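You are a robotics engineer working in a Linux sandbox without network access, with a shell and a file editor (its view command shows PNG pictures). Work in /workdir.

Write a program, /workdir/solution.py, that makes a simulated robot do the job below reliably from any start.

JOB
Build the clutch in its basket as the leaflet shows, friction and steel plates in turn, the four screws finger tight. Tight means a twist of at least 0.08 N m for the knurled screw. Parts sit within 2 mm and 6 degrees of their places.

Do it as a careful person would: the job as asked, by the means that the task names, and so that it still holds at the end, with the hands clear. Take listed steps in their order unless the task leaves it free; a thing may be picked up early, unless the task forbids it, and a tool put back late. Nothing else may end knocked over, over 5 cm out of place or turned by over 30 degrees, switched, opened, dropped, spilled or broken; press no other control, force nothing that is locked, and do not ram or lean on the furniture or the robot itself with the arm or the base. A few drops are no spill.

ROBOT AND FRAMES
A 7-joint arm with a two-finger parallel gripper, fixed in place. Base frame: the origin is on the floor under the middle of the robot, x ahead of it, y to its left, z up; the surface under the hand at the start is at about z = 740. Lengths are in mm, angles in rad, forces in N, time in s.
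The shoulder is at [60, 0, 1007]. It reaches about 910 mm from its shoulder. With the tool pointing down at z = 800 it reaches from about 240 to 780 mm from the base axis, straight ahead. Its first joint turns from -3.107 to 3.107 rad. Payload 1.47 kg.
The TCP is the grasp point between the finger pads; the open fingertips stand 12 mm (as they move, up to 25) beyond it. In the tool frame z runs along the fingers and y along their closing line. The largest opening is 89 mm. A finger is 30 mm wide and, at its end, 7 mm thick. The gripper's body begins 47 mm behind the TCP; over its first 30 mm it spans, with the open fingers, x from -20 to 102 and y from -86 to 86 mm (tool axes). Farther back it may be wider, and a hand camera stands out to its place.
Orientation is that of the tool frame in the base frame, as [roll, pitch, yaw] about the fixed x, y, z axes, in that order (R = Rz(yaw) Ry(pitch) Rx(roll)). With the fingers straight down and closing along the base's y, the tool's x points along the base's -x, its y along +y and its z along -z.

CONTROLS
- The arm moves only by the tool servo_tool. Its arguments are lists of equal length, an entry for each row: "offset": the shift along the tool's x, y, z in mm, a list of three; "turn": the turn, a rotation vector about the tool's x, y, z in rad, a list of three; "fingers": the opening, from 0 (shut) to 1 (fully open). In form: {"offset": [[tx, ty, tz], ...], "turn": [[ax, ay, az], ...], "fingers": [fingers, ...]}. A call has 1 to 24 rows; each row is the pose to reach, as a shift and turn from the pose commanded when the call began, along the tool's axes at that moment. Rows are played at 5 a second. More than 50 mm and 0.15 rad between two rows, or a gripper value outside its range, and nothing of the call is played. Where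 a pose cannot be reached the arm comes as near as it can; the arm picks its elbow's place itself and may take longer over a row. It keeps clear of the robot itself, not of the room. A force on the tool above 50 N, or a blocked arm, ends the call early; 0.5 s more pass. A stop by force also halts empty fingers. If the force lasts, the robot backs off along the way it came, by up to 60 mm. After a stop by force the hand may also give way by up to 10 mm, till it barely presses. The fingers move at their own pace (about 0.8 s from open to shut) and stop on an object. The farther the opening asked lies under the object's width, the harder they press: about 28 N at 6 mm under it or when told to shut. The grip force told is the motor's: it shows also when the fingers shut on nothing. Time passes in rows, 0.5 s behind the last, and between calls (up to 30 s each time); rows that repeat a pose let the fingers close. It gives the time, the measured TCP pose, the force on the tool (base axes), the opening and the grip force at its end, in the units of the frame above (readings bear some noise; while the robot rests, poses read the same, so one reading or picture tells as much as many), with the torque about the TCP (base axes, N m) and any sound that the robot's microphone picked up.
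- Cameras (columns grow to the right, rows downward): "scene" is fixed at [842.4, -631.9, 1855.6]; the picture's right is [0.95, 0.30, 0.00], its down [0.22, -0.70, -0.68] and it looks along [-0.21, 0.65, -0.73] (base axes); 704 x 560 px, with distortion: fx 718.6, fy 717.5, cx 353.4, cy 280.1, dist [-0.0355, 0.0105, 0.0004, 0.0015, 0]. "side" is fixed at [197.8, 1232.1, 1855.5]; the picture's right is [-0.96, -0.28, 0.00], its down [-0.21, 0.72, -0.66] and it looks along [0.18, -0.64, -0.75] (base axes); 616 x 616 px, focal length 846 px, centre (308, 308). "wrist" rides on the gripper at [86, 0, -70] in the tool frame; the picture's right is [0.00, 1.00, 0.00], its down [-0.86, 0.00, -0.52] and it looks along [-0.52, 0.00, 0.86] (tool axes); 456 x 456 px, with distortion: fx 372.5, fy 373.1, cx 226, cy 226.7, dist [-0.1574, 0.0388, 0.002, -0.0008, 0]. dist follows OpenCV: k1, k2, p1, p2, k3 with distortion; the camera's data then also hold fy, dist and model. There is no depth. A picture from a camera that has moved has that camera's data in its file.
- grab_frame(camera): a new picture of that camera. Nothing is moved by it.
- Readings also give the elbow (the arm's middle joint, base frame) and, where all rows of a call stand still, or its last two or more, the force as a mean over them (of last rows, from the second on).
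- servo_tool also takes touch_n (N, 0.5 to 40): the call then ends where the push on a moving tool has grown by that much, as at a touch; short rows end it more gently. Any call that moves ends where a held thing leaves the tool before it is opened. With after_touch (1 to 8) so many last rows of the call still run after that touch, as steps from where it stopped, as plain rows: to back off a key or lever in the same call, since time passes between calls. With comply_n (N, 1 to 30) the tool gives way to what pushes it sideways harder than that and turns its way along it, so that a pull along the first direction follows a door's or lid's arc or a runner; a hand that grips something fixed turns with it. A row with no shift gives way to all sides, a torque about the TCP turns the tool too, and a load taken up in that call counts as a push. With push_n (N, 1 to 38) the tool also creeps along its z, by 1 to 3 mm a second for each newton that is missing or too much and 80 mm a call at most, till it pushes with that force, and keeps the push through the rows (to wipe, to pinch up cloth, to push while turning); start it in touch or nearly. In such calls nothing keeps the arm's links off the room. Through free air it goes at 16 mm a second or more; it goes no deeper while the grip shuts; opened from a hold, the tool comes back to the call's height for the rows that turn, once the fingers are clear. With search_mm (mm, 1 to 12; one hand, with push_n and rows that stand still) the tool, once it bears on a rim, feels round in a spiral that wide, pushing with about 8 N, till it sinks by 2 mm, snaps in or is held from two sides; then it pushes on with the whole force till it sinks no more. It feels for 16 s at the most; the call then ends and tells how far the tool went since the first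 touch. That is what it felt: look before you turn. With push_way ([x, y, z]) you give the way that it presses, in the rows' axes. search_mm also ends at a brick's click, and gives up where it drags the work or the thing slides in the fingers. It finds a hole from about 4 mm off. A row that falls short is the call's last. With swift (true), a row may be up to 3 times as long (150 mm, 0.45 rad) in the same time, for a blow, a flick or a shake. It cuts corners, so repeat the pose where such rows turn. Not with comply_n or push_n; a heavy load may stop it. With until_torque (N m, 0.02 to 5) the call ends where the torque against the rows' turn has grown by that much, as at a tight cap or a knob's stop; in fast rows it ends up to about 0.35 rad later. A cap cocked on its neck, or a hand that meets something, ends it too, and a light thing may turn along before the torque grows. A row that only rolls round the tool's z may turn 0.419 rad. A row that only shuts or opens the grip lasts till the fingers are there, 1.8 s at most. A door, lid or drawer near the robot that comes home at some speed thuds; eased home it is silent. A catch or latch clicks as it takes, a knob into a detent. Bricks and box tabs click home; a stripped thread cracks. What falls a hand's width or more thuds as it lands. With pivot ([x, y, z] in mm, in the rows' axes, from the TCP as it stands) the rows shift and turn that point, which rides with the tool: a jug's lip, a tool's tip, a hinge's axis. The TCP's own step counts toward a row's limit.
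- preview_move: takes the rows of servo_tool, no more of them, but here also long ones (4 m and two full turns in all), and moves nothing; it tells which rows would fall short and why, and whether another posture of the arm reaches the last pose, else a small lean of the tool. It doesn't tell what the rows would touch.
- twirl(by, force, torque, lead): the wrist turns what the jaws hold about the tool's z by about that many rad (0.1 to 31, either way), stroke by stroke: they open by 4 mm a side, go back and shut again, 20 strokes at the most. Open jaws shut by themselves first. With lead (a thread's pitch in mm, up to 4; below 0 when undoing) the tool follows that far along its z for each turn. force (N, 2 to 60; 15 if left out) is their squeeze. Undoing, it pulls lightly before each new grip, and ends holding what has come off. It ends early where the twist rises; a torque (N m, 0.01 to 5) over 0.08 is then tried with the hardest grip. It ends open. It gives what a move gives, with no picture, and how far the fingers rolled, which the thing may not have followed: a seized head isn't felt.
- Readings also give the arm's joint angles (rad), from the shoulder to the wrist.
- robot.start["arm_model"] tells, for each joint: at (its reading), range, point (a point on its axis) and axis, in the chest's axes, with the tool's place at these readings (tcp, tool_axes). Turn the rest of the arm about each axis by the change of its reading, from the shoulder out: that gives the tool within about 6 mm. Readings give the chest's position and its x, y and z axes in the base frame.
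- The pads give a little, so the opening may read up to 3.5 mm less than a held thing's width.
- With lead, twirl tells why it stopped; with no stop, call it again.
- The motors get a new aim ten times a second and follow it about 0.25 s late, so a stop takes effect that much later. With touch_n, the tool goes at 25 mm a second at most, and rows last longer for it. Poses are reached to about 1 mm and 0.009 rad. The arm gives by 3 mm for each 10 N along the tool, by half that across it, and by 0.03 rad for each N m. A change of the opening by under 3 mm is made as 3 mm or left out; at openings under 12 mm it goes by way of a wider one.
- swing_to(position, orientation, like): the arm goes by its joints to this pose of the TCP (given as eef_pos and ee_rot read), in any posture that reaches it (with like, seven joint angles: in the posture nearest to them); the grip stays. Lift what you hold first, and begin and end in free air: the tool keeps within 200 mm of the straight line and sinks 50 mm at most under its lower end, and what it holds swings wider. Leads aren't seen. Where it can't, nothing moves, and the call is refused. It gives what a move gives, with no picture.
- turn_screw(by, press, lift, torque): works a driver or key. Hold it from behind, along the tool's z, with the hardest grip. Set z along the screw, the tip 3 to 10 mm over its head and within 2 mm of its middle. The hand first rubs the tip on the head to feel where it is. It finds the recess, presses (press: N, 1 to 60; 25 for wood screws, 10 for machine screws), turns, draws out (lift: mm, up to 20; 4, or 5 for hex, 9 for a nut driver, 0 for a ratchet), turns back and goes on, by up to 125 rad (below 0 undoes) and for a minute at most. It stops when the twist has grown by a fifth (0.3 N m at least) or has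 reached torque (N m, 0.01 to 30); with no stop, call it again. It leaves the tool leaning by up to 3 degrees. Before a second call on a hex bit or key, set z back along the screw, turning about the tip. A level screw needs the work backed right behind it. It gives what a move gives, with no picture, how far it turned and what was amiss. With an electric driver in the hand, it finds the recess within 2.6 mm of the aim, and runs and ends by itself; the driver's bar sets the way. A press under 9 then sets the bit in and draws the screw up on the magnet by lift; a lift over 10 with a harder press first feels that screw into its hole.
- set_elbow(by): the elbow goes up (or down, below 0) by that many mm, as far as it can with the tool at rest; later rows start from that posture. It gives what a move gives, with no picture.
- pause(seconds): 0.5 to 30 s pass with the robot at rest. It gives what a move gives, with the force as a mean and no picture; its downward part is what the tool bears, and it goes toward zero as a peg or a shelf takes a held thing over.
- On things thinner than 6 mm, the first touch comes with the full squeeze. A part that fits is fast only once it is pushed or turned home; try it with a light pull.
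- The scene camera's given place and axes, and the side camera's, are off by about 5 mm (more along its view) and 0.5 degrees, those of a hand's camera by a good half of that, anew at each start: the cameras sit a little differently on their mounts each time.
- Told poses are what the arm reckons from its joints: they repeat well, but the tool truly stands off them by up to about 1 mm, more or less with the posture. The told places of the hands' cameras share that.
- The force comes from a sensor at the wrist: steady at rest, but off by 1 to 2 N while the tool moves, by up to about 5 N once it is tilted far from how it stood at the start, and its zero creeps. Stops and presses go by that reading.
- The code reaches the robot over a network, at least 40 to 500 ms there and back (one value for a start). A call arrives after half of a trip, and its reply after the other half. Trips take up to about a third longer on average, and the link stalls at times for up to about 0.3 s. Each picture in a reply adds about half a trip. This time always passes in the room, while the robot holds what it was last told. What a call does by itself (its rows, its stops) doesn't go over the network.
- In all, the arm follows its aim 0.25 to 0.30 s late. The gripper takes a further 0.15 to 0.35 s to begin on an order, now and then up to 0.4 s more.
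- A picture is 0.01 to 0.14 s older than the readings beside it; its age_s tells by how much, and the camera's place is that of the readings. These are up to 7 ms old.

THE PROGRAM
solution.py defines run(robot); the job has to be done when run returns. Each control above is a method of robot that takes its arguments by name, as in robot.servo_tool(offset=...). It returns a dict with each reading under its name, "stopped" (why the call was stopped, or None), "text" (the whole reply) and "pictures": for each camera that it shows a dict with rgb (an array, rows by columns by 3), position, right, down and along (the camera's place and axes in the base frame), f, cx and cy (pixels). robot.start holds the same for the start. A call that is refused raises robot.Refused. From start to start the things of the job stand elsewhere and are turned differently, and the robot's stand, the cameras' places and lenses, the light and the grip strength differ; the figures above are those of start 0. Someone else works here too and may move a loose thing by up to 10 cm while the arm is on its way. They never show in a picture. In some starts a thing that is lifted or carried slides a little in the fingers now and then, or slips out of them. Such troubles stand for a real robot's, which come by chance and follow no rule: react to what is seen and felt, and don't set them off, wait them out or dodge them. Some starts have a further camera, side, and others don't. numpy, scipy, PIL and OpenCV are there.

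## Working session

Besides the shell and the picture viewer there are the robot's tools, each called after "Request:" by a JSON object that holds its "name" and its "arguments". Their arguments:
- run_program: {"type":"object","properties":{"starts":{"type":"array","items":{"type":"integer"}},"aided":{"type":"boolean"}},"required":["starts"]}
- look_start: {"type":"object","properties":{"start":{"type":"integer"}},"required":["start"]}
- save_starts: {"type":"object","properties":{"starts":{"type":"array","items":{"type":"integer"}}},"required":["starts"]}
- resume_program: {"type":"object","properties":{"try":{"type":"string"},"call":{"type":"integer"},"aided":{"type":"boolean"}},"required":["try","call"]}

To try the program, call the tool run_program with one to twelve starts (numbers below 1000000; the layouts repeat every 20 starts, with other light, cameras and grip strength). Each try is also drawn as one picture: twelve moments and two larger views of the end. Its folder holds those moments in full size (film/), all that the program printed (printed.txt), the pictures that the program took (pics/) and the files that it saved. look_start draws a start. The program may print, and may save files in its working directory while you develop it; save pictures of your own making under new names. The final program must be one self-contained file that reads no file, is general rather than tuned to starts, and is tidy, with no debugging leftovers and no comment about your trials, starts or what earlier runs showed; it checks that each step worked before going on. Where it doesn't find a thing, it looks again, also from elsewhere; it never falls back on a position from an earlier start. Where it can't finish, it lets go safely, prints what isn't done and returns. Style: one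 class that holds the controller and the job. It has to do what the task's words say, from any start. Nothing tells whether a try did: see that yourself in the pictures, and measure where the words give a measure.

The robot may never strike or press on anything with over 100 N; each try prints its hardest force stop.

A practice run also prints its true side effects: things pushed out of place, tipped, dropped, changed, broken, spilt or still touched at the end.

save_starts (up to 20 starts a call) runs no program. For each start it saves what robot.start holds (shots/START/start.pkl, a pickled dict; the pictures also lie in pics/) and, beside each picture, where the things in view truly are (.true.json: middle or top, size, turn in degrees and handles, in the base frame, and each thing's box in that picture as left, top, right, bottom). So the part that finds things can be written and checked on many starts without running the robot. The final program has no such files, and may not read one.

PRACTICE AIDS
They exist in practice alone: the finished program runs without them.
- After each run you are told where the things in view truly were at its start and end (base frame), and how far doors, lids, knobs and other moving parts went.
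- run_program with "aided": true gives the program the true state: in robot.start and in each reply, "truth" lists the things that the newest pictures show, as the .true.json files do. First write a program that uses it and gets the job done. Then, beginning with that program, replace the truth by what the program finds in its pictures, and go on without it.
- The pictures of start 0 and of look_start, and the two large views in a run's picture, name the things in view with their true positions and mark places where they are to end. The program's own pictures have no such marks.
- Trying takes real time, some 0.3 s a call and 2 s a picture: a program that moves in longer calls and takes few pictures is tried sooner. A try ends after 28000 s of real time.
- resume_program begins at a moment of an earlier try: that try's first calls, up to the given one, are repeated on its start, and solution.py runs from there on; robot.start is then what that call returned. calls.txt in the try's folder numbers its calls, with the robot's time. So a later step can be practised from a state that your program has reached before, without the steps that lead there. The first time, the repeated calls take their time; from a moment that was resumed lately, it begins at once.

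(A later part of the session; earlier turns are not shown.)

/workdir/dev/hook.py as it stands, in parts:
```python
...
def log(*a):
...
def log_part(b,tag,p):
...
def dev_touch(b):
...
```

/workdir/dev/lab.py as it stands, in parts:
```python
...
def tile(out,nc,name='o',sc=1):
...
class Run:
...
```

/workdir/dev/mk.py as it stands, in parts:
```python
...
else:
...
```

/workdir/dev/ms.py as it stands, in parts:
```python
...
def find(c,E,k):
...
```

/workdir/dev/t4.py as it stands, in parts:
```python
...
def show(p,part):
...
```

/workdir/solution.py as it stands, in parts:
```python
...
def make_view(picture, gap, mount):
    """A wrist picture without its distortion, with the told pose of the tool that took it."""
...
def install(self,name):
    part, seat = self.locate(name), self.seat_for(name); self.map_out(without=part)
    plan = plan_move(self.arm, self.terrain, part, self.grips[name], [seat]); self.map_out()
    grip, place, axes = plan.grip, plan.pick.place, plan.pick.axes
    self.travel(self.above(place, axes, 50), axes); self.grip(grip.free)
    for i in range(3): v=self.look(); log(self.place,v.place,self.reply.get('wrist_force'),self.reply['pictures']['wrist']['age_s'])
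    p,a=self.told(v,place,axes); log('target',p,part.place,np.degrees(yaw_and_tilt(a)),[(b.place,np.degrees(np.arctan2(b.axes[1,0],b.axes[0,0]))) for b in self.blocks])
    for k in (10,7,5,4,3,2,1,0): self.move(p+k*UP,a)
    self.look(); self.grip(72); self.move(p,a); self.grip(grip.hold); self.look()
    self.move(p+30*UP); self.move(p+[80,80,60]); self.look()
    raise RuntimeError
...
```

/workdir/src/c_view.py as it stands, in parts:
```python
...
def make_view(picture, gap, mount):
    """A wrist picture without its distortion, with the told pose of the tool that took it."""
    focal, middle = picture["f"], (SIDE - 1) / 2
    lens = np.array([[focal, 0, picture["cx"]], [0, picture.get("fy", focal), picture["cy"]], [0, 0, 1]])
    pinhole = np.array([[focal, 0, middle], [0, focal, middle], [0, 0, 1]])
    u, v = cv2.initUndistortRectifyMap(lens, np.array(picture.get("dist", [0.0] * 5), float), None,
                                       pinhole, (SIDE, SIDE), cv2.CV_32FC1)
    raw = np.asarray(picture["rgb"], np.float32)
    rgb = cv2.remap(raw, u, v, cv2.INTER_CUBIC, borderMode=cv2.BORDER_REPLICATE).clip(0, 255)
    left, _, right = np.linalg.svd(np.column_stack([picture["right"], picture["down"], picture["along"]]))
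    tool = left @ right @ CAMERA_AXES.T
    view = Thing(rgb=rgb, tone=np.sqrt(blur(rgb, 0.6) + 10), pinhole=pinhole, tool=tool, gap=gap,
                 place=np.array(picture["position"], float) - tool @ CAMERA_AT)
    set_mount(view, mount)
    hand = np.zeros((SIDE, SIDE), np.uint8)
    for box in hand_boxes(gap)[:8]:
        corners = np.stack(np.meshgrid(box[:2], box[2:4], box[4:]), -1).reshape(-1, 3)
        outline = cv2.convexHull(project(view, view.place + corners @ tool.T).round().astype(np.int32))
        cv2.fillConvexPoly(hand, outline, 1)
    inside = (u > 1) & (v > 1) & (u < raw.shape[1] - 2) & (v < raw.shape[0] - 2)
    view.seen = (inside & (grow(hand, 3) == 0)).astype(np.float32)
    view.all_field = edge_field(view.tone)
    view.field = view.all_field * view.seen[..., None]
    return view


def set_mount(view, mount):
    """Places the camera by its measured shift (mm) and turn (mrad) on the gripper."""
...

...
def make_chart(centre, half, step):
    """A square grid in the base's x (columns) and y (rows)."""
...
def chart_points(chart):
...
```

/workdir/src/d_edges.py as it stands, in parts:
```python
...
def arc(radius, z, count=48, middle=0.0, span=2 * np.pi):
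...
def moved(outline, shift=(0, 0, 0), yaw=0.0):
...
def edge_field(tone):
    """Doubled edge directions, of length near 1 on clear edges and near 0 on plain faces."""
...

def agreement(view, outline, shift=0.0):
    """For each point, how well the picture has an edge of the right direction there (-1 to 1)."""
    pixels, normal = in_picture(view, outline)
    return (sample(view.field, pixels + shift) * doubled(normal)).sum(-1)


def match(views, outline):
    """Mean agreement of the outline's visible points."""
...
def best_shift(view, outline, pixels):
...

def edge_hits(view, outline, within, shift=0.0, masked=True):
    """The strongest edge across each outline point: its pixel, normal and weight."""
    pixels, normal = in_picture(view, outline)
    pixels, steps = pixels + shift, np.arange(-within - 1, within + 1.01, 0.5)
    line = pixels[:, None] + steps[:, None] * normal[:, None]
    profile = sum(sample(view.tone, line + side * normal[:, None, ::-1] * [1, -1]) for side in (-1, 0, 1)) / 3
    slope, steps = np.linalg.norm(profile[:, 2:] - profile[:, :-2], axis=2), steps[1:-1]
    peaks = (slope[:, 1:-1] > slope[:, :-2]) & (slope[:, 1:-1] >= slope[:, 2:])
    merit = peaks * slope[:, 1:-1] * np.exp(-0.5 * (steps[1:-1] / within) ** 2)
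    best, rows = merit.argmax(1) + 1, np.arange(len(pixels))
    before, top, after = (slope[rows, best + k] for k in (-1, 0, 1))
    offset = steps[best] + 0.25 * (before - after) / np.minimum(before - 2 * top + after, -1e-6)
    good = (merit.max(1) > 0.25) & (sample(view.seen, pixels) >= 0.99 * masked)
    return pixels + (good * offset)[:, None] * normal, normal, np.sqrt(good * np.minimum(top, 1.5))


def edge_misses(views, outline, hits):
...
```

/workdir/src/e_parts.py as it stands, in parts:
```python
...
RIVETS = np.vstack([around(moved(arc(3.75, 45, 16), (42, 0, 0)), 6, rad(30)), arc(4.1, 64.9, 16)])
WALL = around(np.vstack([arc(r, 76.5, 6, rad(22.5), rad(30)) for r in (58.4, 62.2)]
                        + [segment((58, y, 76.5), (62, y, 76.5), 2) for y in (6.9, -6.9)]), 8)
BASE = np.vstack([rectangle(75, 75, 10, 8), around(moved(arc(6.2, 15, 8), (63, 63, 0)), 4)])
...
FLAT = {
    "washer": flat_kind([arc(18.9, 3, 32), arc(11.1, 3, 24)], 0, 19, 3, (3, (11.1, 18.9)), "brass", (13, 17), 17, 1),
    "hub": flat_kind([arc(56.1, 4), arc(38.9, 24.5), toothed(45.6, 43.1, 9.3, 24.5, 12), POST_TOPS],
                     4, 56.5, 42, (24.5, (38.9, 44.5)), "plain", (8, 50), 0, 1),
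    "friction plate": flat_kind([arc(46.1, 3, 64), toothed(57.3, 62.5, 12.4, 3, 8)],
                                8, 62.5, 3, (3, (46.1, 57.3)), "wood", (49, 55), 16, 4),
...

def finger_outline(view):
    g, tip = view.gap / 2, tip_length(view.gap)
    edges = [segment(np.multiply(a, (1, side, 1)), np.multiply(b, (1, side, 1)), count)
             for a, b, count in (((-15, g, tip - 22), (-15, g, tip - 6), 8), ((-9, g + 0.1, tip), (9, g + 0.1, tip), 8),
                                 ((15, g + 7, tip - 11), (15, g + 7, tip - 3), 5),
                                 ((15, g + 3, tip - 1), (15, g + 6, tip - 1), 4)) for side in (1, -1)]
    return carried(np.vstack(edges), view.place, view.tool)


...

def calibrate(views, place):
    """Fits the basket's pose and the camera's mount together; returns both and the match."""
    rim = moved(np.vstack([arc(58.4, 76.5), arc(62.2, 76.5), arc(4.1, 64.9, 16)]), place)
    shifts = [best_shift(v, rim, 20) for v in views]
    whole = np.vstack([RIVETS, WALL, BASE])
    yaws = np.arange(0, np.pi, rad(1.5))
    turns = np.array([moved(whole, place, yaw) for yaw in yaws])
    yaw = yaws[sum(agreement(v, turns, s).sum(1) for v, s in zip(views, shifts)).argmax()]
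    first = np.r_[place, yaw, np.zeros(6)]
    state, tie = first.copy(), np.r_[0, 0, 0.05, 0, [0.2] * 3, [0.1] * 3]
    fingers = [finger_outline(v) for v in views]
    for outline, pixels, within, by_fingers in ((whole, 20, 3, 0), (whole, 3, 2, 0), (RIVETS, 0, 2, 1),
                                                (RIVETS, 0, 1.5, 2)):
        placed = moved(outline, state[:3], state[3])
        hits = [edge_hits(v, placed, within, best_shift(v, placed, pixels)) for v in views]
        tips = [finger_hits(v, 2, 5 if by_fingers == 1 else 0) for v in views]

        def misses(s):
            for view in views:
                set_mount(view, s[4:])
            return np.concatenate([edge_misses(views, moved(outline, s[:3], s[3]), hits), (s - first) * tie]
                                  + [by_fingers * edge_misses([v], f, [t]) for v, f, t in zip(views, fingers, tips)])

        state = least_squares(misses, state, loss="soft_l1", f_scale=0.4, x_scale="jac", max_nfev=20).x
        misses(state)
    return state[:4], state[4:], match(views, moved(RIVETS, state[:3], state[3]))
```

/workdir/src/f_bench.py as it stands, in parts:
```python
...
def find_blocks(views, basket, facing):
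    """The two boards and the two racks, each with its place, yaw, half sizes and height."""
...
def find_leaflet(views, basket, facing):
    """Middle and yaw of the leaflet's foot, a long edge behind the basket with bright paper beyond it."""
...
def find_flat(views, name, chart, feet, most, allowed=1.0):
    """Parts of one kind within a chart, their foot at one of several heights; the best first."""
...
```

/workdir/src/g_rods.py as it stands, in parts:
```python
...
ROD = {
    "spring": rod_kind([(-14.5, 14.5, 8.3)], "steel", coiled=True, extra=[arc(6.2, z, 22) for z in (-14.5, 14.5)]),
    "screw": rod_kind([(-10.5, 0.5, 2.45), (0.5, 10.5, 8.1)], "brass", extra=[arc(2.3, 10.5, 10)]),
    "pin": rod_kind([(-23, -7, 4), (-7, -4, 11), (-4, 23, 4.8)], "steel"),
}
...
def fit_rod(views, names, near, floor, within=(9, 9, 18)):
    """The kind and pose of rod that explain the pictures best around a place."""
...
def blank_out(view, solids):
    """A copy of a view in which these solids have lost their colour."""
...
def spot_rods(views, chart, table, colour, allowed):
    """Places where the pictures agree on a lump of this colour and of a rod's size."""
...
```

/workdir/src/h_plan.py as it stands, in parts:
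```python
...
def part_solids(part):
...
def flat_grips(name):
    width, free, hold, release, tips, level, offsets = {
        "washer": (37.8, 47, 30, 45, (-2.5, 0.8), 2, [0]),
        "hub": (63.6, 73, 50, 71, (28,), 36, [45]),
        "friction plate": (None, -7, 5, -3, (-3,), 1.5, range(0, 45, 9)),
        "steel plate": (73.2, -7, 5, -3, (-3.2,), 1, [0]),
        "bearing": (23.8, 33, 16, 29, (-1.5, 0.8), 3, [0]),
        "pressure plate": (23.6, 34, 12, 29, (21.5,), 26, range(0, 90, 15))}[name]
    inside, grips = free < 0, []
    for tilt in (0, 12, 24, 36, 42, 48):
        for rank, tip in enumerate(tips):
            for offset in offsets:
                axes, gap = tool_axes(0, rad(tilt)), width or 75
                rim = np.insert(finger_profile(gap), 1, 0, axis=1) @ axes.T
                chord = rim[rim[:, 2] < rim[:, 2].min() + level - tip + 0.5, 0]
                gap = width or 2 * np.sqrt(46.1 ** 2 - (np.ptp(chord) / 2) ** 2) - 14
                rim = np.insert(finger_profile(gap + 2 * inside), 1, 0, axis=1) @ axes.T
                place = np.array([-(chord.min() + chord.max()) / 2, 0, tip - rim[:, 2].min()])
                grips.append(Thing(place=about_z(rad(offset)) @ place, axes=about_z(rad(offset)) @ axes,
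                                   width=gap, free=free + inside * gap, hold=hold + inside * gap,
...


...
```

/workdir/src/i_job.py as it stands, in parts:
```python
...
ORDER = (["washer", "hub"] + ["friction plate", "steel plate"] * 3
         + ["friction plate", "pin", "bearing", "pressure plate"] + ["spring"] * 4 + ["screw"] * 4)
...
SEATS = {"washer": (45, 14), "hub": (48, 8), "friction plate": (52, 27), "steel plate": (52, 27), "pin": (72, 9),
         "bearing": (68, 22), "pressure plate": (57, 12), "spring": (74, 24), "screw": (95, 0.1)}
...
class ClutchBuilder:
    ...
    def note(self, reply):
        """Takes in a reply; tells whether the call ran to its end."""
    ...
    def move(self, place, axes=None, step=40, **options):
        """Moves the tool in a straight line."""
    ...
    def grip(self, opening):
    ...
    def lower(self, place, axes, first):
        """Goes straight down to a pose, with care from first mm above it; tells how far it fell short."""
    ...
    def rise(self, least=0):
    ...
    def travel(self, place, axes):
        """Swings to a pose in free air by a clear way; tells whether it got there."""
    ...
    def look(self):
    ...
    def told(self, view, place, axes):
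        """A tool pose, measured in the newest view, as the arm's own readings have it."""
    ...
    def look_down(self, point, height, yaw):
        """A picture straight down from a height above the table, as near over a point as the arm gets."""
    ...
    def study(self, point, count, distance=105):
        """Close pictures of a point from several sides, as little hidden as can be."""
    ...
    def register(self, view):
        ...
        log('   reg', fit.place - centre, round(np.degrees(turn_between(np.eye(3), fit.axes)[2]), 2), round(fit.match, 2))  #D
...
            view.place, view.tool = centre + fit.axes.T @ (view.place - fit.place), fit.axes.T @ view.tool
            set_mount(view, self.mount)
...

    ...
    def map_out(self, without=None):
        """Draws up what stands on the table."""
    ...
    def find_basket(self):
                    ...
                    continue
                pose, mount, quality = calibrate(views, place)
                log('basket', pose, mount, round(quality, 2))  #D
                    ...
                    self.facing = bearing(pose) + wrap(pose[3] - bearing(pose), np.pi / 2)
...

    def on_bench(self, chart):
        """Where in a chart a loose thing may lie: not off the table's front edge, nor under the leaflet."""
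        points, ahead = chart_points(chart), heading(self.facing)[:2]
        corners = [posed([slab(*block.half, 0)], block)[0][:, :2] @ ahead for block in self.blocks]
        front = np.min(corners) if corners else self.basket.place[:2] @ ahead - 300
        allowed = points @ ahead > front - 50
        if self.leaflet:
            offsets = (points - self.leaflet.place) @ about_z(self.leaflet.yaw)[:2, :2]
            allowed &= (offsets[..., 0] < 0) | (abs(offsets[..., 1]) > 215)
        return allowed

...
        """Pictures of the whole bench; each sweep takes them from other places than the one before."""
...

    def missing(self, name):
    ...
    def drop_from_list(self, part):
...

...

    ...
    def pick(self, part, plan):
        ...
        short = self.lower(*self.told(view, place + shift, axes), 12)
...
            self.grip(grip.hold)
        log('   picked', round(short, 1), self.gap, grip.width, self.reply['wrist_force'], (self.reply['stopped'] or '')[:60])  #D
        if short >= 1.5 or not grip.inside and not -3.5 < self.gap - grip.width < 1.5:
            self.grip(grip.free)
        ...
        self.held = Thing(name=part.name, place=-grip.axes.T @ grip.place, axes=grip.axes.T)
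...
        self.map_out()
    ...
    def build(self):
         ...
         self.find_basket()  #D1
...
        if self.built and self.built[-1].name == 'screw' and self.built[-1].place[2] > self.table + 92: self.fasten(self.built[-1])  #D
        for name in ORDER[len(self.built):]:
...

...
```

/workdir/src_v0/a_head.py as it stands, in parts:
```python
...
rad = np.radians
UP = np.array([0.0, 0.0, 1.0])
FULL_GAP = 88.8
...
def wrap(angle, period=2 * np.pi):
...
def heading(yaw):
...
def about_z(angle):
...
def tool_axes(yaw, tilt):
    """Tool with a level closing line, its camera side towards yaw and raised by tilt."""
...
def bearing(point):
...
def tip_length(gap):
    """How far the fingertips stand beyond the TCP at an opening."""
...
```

Request:
{"name": "resume_program", "arguments": {"try": "021_start20", "call": 225}}

```text
start 20: the program ran to its end; ended at 445 s after 2 calls; force stops 0; side effects: none; picture: runs/022_start20/film.png
truly, at the start (base frame, mm): thrust washer middle [503.0, 457.0, 758.0], turned -45.0 degrees; clutch hub middle [473.0, 243.0, 761.0], turned -142.0 degrees; friction plate middle [184.0, 523.0, 757.0], turned -25.0 degrees; steel plate middle [694.0, 108.0, 757.0], turned -46.0 degrees; friction plate middle [283.0, 416.0, 757.0], turned -21.0 degrees; steel plate middle [795.0, 2.0, 757.0], turned -39.0 degrees; friction plate middle [299.0, 629.0, 757.0], turned -17.0 degrees; steel plate middle [908.0, 110.0, 757.0], turned -32.0 degrees; friction plate middle [397.0, 521.0, 757.0], turned -13.0 degrees; push pin middle [726.0, 386.0, 763.0], turned -107.0 degrees; thrust bearing middle [719.0, 317.0, 769.0], turned -45.0 degrees; pressure plate middle [807.0, 216.0, 761.0], turned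 -41.0 degrees; clutch spring middle [449.0, 345.0, 755.0], turned 54.0 degrees; clutch spring middle [562.0, 434.0, 765.0], turned 96.0 degrees; clutch spring middle [520.0, 292.0, 751.0], turned 139.0 degrees; clutch spring middle [360.0, 268.0, 755.0], turned 86.0 degrees
truly, at the end (base frame, mm): thrust washer middle [587.0, 360.0, 786.0], turned -150.0 degrees; clutch hub middle [587.0, 360.0, 809.0], turned -135.0 degrees; friction plate middle [184.0, 523.0, 757.0], turned -25.0 degrees; steel plate middle [694.0, 108.0, 757.0], turned -46.0 degrees; friction plate middle [283.0, 416.0, 757.0], turned -21.0 degrees; steel plate middle [795.0, 2.0, 757.0], turned -39.0 degrees; friction plate middle [299.0, 629.0, 757.0], turned -17.0 degrees; steel plate middle [908.0, 110.0, 757.0], turned -32.0 degrees; friction plate middle [397.0, 521.0, 757.0], turned -13.0 degrees; push pin middle [726.0, 386.0, 763.0], turned -107.0 degrees; thrust bearing middle [719.0, 317.0, 769.0], turned -45.0 degrees; pressure plate middle [807.0, 216.0, 761.0], turned -41.0 degrees; clutch spring middle [449.0, 345.0, 755.0], turned 54.0 degrees; clutch spring middle [562.0, 434.0, 765.0], turned 96.0 degrees; clutch spring middle [521.0, 291.0, 749.0], turned 141.0 degrees; clutch spring middle [360.0, 268.0, 755.0], turned 86.0 degrees
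ile "solution.py", line 1633, in build
    part = self.install(name)
  File "solution.py", line 1709, in install
    part, seat = self.locate(name), self.seat_for(name); self.map_out(without=part)
                 ~~~~~~~~~~~^^^^^^
  File "solution.py", line 1400, in locate
    part = self.measure(rough)
  File "solution.py", line 1380, in measure
    views = self.study(rough.place + FLAT[rough.name].rim[0] * UP, 2, 120)
  File "solution.py", line 1254, in study
    views = [self.look() for option in chosen if self.travel(option.place, option.axes)]
             ~~~~~~~~~^^
  File "solution.py", line 1209, in look
    self.note(self.robot.grab_frame(camera="wrist"))
    ~~~~~~~~~^^^^^^^^^^^^^^^^^^^^^^^^^^^^^^^^^^^^^^^
  File "solution.py", line 1100, in note
    self.reply, self.gap = reply, reply["finger_gap"]
                                  ~~~~~^^^^^^^^^^^^^^
KeyError: 'finger_gap'

calls 227 clock 443.9 real 325 built 2 surveys 2
```

```bash
cd /workdir; tail -12 solution.py > /tmp/tail.py; python3 - <<'E'
def sub(f,a,b,n=1):
    s=open(f).read(); assert a in s,(f,a); open(f,'w').write(s.replace(a,b,n))
f='src/i_job.py'
sub(f,'''        self.note(self.robot.grab_frame(camera="wrist"))
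        view = make_view(self.reply["pictures"]["wrist"], self.gap, self.mount)
''','''        self.note(self.robot.pause(seconds=0.5))
        view = make_view(self.robot.grab_frame(camera="wrist")["pictures"]["wrist"], self.gap, self.mount)
''')
sub('/tmp/tail.py',",self.reply['pictures']['wrist']['age_s']","")
E
python3 dev/mk.py v=1 from=021_start20:225; cat /tmp/tail.py >> solution.py; head -2 /tmp/tail.py | cut -c1-100
```

```text
1708 lines
def install(self,name):
    part, seat = self.locate(name), self.seat_for(name); self.map_out(without=part)
```

Request:
{"name": "resume_program", "arguments": {"try": "021_start20", "call": 225}}

```text
start 20: the program ran to its end; ended at 488 s after 33 calls; force stops 0; side effects: cl friction1 is still touched; picture: runs/023_start20/film.png
truly, at the start (base frame, mm): thrust washer middle [503.0, 457.0, 758.0], turned -45.0 degrees; clutch hub middle [473.0, 243.0, 761.0], turned -142.0 degrees; friction plate middle [184.0, 523.0, 757.0], turned -25.0 degrees; steel plate middle [694.0, 108.0, 757.0], turned -46.0 degrees; friction plate middle [283.0, 416.0, 757.0], turned -21.0 degrees; steel plate middle [795.0, 2.0, 757.0], turned -39.0 degrees; friction plate middle [299.0, 629.0, 757.0], turned -17.0 degrees; steel plate middle [908.0, 110.0, 757.0], turned -32.0 degrees; friction plate middle [397.0, 521.0, 757.0], turned -13.0 degrees; push pin middle [726.0, 386.0, 763.0], turned -107.0 degrees; thrust bearing middle [719.0, 317.0, 769.0], turned -45.0 degrees; pressure plate middle [807.0, 216.0, 761.0], turned -41.0 degrees; clutch spring middle [449.0, 345.0, 755.0], turned 54.0 degrees; clutch spring middle [562.0, 434.0, 765.0], turned 96.0 degrees; clutch spring middle [520.0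, 292.0, 751.0], turned 139.0 degrees; clutch spring middle [360.0, 268.0, 755.0], turned 86.0 degrees
truly, at the end (base frame, mm): clutch hub middle [587.0, 360.0, 809.0], turned -135.0 degrees; friction plate middle [184.0, 523.0, 757.0], turned -25.0 degrees; steel plate middle [694.0, 108.0, 757.0], turned -46.0 degrees; friction plate middle [364.0, 496.0, 818.0], turned -20.0 degrees; steel plate middle [795.0, 2.0, 757.0], turned -39.0 degrees; friction plate middle [299.0, 629.0, 757.0], turned -17.0 degrees; steel plate middle [908.0, 110.0, 757.0], turned -32.0 degrees; friction plate middle [397.0, 521.0, 757.0], turned -13.0 degrees; push pin middle [726.0, 386.0, 763.0], turned -107.0 degrees; thrust bearing middle [719.0, 317.0, 769.0], turned -45.0 degrees; pressure plate middle [807.0, 216.0, 761.0], turned -41.0 degrees; clutch spring middle [449.0, 345.0, 755.0], turned 54.0 degrees; clutch spring middle [562.0, 434.0, 765.0], turned 96.0 degrees; clutch spring middle [521.0, 291.0, 749.0], turned 141.0 degrees; clutch spring middle [360.0, 268.0, 755.0], turned 86.0 degrees; knurled screw middle [366.0, 210.0, 751.0], turned -98.0 degrees
Not finished: . Not built in: friction plate, steel plate, friction plate, steel plate, friction plate, steel plate, friction plate, pin, bearing, pressure plate, spring, spring, spring, spring, screw, screw, screw, screw.
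calls 258 clock 487.5 real 47 built 2 surveys 2
```

```bash
cd /workdir; cut -c1-600 runs/023_start20/log.txt
```

```text
 226       > swing 0  [284.3, 415.5, 876.3] [1.1, 0.6, -1.3] 70.8 
 227       > pause 0  [284.7, 415.2, 876.0] [1.0, 0.5, -1.3] 70.8 
 229       > swing 0  [190.5, 412.2, 830.4] [0.9, 0.5, -1.1] 70.8 
 230       > pause 0  [190.5, 412.3, 830.4] [1.0, 0.4, -1.1] 70.8 
 231 fit friction plate [284.  414.7 755.4] [ 0. -0.  1.] 0.83 
 232       > swing 0  [284.4, 414.5, 817.9] [0.9, 0.5, -1.2] 70.8 
 233       > servo 2 [0. 0. 0.] [284.4, 414.3, 817.8] [0.8, 0.5, -1.1] 66.8 
 234       > pause 0  [284.4, 414.3, 817.8] [0.9, 0.5, -1.1] 66.8 
 235 [284.4 414.3 817.8] [284.94 414.2  817.6 ] [0.9, 0.5, -1.1]
 236       > pause 0  [284.4, 414.3, 817.8] [0.8, 0.4, -1.2] 66.8 
 237 [284.4 414.3 817.8] [284.95 414.2  817.6 ] [0.8, 0.4, -1.2]
 238       > pause 0  [284.4, 414.3, 817.8] [0.8, 0.4, -1.1] 66.8 
 239 [284.4 414.3 817.8] [284.95 414.2  817.61] [0.8, 0.4, -1.1]
 239 target [283.42 414.74 767.97] [283.99 414.75 753.87] [132.06   0.21] [(array([292.1 , 522.  , 738.01]), 42.59511234878757), (array([801.65, 108.82, 738.  ]), 43.67776700398112), (array([436.88, 389.93, 738.01]), 44.98535034929574), (array([631.08, 228.06, 738.  ]), 44.6246457956239)]
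 240       > servo 2 [ 0.9 -0.5 39.8] [282.9, 414.7, 777.9] [0.8, 0.6, -1.1] 66.8 
 241       > servo 2 [-0.3  0.4  2.9] [284.1, 415.6, 775.3] [0.7, 0.5, -1.1] 66.8 
 242       > servo 2 [-0.2 -1.1  2.3] [283.3, 414.3, 772.7] [0.6, 0.5, -1.0] 66.8 
 243       > servo 2 [0.2 0.4 0.7] [283.2, 414.1, 771.9] [0.7, 0.5, -1.2] 66.8 
 244       > servo 2 [0.3 0.6 0.9] [283.6, 415.4, 770.7] [0.8, 0.6, -1.1] 66.8 
 245       > servo 2 [-0.4 -0.6  0.7] [283.1, 414.0, 771.1] [0.7, 0.6, -1.0] 66.8 
 246       > servo 2 [0.3 0.7 2.1] [284.4, 416.3, 769.9] [1.0, 0.2, 1.4] 66.8 
 247       > servo 2 [-0.5 -1.8  1.9] [283.6, 415.1, 769.7] [1.1, 0.8, 4.3] 67.2 
 248       > pause 0  [283.6, 415.1, 769.7] [0.8, 1.1, 4.9] 67.2 
 250       > servo 2 [0. 0. 0.] [283.6, 414.7, 769.7] [0.7, 0.4, -1.1] 71.6 
 251       > servo 2 [ 0.1 -0.1  1.7] [283.8, 415.3, 768.6] [0.9, 0.2, 5.5] 72.0 
 252       > servo 2 [0. 0. 0.] [283.9, 415.2, 768.5] [0.6, 0.5, -1.4] 77.2 
 253       > pause 0  [283.9, 415.2, 768.6] [0.7, 0.5, -1.3] 77.2 
 255       > servo 2 [  0.2  -0.7 -29.4] [281.6, 413.3, 794.7] [0.6, 0.7, -1.4] 77.2 
 256       > servo 5 [  5.7 115.2 -33.6] [363.9, 495.3, 827.5] [0.5, 0.3, -1.0] 77.2 
 257       > pause 0  [363.6, 495.1, 827.3] [0.7, 0.6, -1.4] 77.2 
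```

```bash
cd /workdir; cat > /tmp/q.py <<'E'
exec(open('/workdir/dev/lab.py').read())
R=Run('023'); print(list(R.meta)); out=[R.view(n).rgb for n in (230+1,239,249,258)]
tile(out,2,sc=1.3)
E
python3 /tmp/q.py
```

```text
[228, 231, 235, 237, 239, 249, 254, 258]
```

View /workdir/v/o.png

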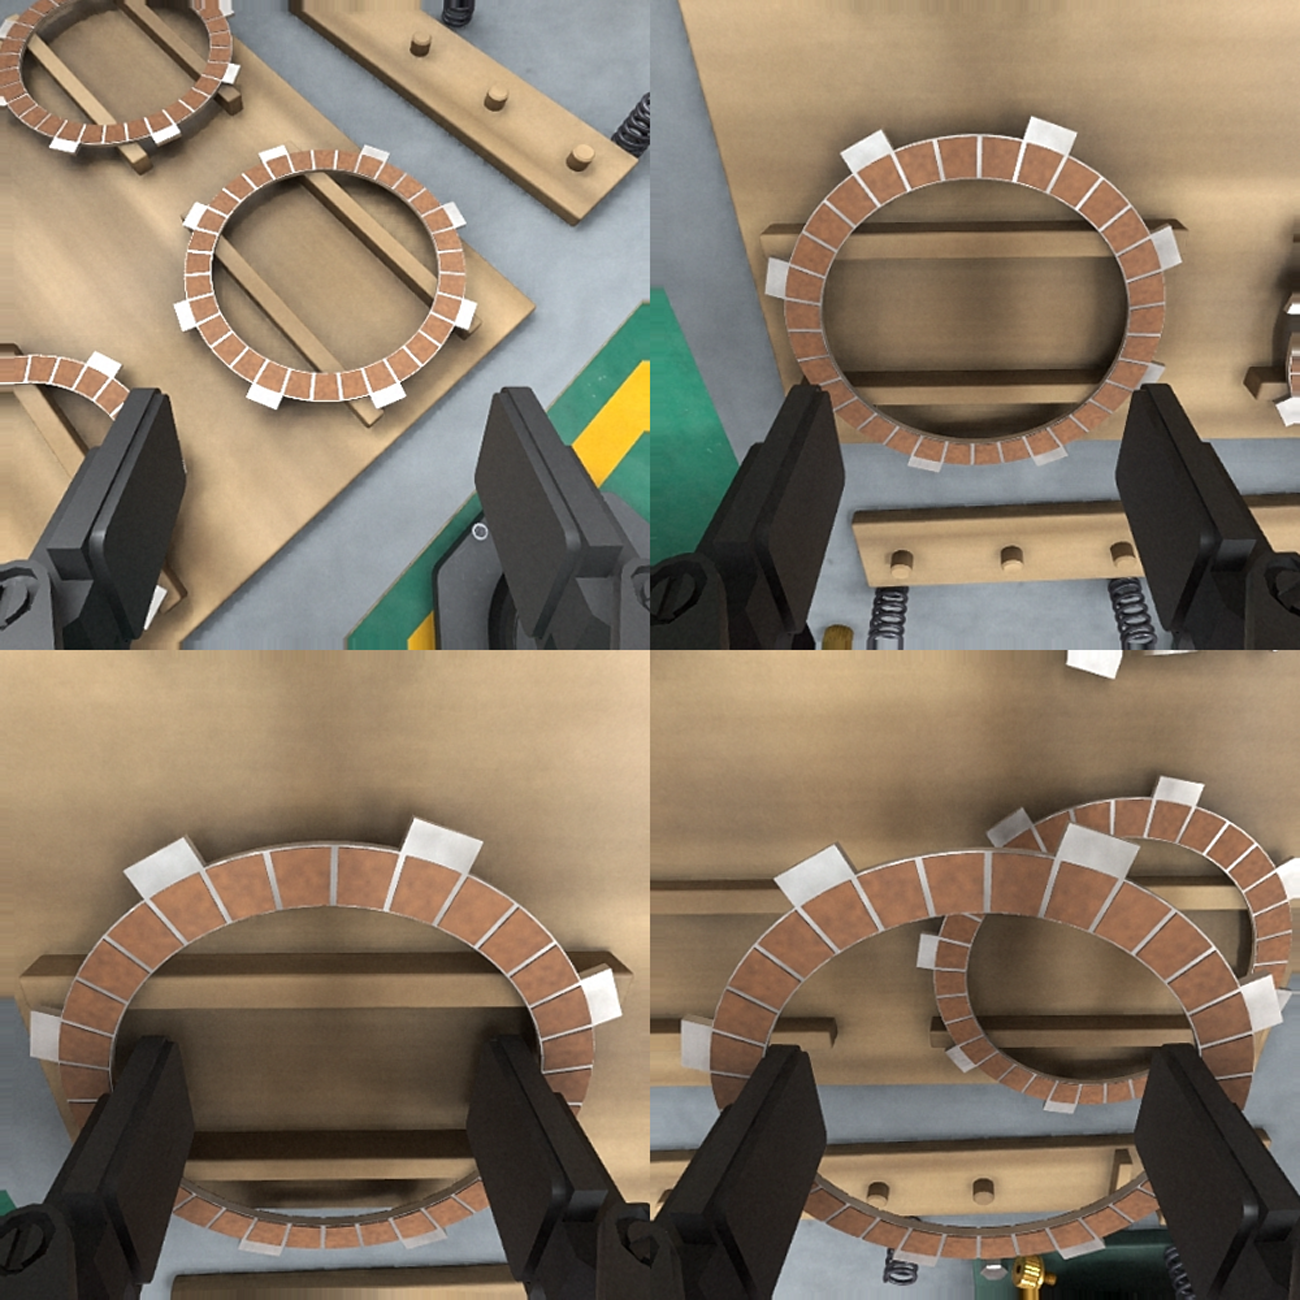

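```bash
cd /workdir; python3 - <<'E'
def sub(f,a,b,n=1):
    s=open(f).read(); assert a in s,(f,a); open(f,'w').write(s.replace(a,b,n))
def cut(f,a,b,new):
    s=open(f).read(); i=s.index(a); j=s.index(b,i) if b else len(s); open(f,'w').write(s[:i]+new+s[j:])
cut('src/e_parts.py','def finger_outline',None,'''def calibrate(views, place):
    """Fits the basket's pose and the camera's mount together; returns both and the match."""
    rim = moved(np.vstack([arc(58.4, 76.5), arc(62.2, 76.5), arc(4.1, 64.9, 16)]), place)
    shifts = [best_shift(view, rim, 20) for view in views]
    whole = np.vstack([RIVETS, WALL, BASE])
    yaws = np.arange(0, np.pi, rad(1.5))
    turns = np.array([moved(whole, place, yaw) for yaw in yaws])
    yaw = yaws[sum(agreement(view, turns, shift).sum(1) for view, shift in zip(views, shifts)).argmax()]
    first = np.r_[place, yaw, np.zeros(6)]
    state, tie = first.copy(), np.r_[0, 0, 0.05, 0, [0.2] * 3, [0.1] * 3]
    for pixels, within in ((20, 3), (3, 2), (0, 2), (0, 1.5)):
        placed = moved(whole, state[:3], state[3])
        hits = [edge_hits(view, placed, within, best_shift(view, placed, pixels)) for view in views]

        def misses(s):
            for view in views:
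                set_mount(view, s[4:])
            return np.r_[edge_misses(views, moved(whole, s[:3], s[3]), hits), (s - first) * tie]

        state = least_squares(misses, state, loss="soft_l1", f_scale=0.4, x_scale="jac", max_nfev=20).x
        misses(state)
    return state[:4], state[4:], match(views, moved(RIVETS, state[:3], state[3]))
''')
sub('src/d_edges.py','shift=0.0, masked=True):','shift=0.0):'); sub('src/d_edges.py','>= 0.99 * masked)','>= 0.99)')
sub('src/c_view.py','''    view.all_field = edge_field(view.tone)
    view.field = view.all_field * view.seen[..., None]''','''    view.field = edge_field(view.tone) * view.seen[..., None]''')
sub('src/c_view.py',', tool=tool, gap=gap,',', tool=tool,')
sub('src/h_plan.py','(None, -7, 5, -3, (-3,)','(None, -7, 5, -3, (-2.8,)')
f='src/i_job.py'
sub(f,'calibrate(views, place)','calibrate(views + [self.overview], place)')
sub(f,'''                    set_mount(self.overview, mount)
                    return self.map_out()
        raise RuntimeError("the basket was not found")
''','''                    return self.map_out()
        raise RuntimeError("the basket was not found")

    def feel_height(self):
        """Touches the top of the shaft, so that the heights in pictures agree with the fingertips."""
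        axes = tool_axes(bearing(self.basket.place), 0)
        place = self.basket.place + (65 + tip_length(3)) * UP
        if self.travel(place + 50 * UP, axes):
            self.grip(3)
            place, axes = self.told(self.look(), place, axes)
            self.lower(place - 4 * UP, axes, 12)
            self.move(self.place - UP)
            error = self.place[2] - place[2]
            log('touch', round(error, 2), self.reply['wrist_force'])  #D
            if abs(error) < 3:
                self.mount[2] -= error
                self.table = self.basket.place[2] = self.table + error
            self.rise(45)
            self.grip(FULL_GAP)
''')
cut(f,'    def sweep(self):','    # ------------------------------------------------------------ handling','''    def missing(self, *names):
        return sum(ORDER.count(name) - sum(part.name == name for part in self.built + self.loose) for name in names)

    def survey(self):
        """Looks over the whole bench, each time from other places than before."""
        rows, turn = [((-150, 50), 0), ((-230, -60, 110), 0.4), ((-200, -20, 150), -0.4)][self.surveys % 3]
        across = np.arange(-360, 361, 180) if self.surveys % 3 == 0 else np.arange(-450, 451, 180)
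        self.surveys += 1
        views = [self.look_down(self.basket.place + about_z(self.facing) @ [depth, side * (-1) ** (row + 1), 0],
                                360, self.facing + turn) for row, depth in enumerate(rows) for side in across]
        views = [view for view in views if view]
        self.blocks = max(find_blocks(views, self.basket.place, self.facing), self.blocks, key=len)
        self.leaflet = self.leaflet or find_leaflet(views + [self.overview], self.basket.place, self.facing)
        log('survey', len(views), len(self.blocks), self.leaflet)  #D
        self.search(views, make_chart(self.basket.place, 600, 1.25))

    def look_about(self, place):
        """Looks for what is missing around a place."""
        log('look about', place)  #D
        views = [self.look_down(place + 70 * heading(self.facing + side), 330, self.facing + wrap(side, np.pi))
                 for side in (-1.2, 0, 1.2, np.pi)]
        self.search([view for view in views if view], make_chart(place, 230, 1.25))

    def search(self, views, chart):
        """Adds to the list of loose parts the missing ones that these pictures show."""
        if not views:
            return
        allowed = self.on_bench(chart) & (np.linalg.norm(chart_points(chart) - self.basket.place[:2], axis=2) > 64)
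        for name, kind in FLAT.items():
            for feet in ([kind.foot], {0, 6, 12, 20} - {kind.foot}):
                if self.missing(name) > 0:
                    found = find_flat(views, name, chart, [self.table + foot for foot in feet], kind.count, allowed)
                    self.loose += [part for part in found if not self.is_taken(part)][:self.missing(name)]
        washers = sum((part_solids(part) for part in self.loose if part.name == "washer"), [])
        views = [blank_out(view, washers) for view in views]
        lumps = [lump for colour in ("steel", "brass") for lump in spot_rods(views, chart, self.table, colour, allowed)
                 if not self.is_taken(lump)]
        log('  flat', [(p.name[:5], round(float(p.match), 2)) for p in self.loose if p.name in FLAT], '\\n  lumps', [(p.name[0], *p.place.round().astype(int), round(p.match, 2)) for p in lumps])  #D
        self.loose += [lump for lump in lumps if lump.match > 0.8]
        for lump in lumps:
            self.strike(lump)
            if self.missing(*(name for name, kind in ROD.items() if kind.colour == lump.name)) > 0:
                self.measure(lump)
        self.map_out()

    def is_taken(self, find):
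        """Whether a find is just a part that is already known."""
        for part in self.loose:
            distance = np.linalg.norm((part.place - find.place)[:2])
            if distance < (45 if part.name in ("hub", "pressure plate") and find.name not in FLAT else 11):
                return True
        return False

    def strike(self, part):
        self.loose = [other for other in self.loose if other is not part]

    def measure(self, rough):
        """Replaces a loose part, or a lump that may be one, by what close pictures show there."""
        self.strike(rough)
        self.map_out()
        if rough.name in FLAT:
            views = self.study(rough.place + FLAT[rough.name].rim[0] * UP, 2, 120)
            found = find_flat(views, rough.name, make_chart(rough.place, 100, 1.0), [rough.place[2]], 1)
            part = found[0] if found else None
        else:
            names = [name for name, kind in ROD.items() if rough.name in (name, kind.colour)]
            part = fit_rod(self.study(rough.place, 3), names, rough.place, self.table)
        if part: log_part(self, 'fit', part)  #D
        if not part or part.match < 0.4:
            return None
        part.failures = getattr(rough, "failures", 0)
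        self.loose = [other for other in self.loose if np.linalg.norm(other.place - part.place) > 8] + [part]
        return part

    def locate(self, name):
        """The next part of a kind, measured from close by."""
        for _ in range(7):
            rough = min((part for part in self.loose if part.name == name), default=None,
                        key=lambda part: (getattr(part, "failures", 0), -part.match))
            if rough is None:
                self.survey()
                continue
            part = self.measure(rough)
            if part:
                return part
            self.look_about(rough.place)
        raise RuntimeError(f"no {name} was found")

''')
sub(f,'self.drop_from_list(part)','self.strike(part)')
sub(f,'''        if short < 1.5:
            self.grip(grip.hold)''','''        there = short < (2.8 if grip.inside else 1.5)
        if there:
            self.grip(grip.hold)''')
sub(f,'if short >= 1.5 or not grip.inside','if not there or not grip.inside')
sub(f,'if fit.match > 0.3:\n            view.place','if fit.match > 0.2:\n            view.place')
sub(f,'''         dev_touch(self)  #D
         self.survey()  #D1
''','''         self.feel_height()  #D1
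         self.survey()  #D1
         if self.missing(*SEATS):  #D1
             self.survey()  #D1
''')
E
python3 dev/mk.py
```

```text
1709 lines
```

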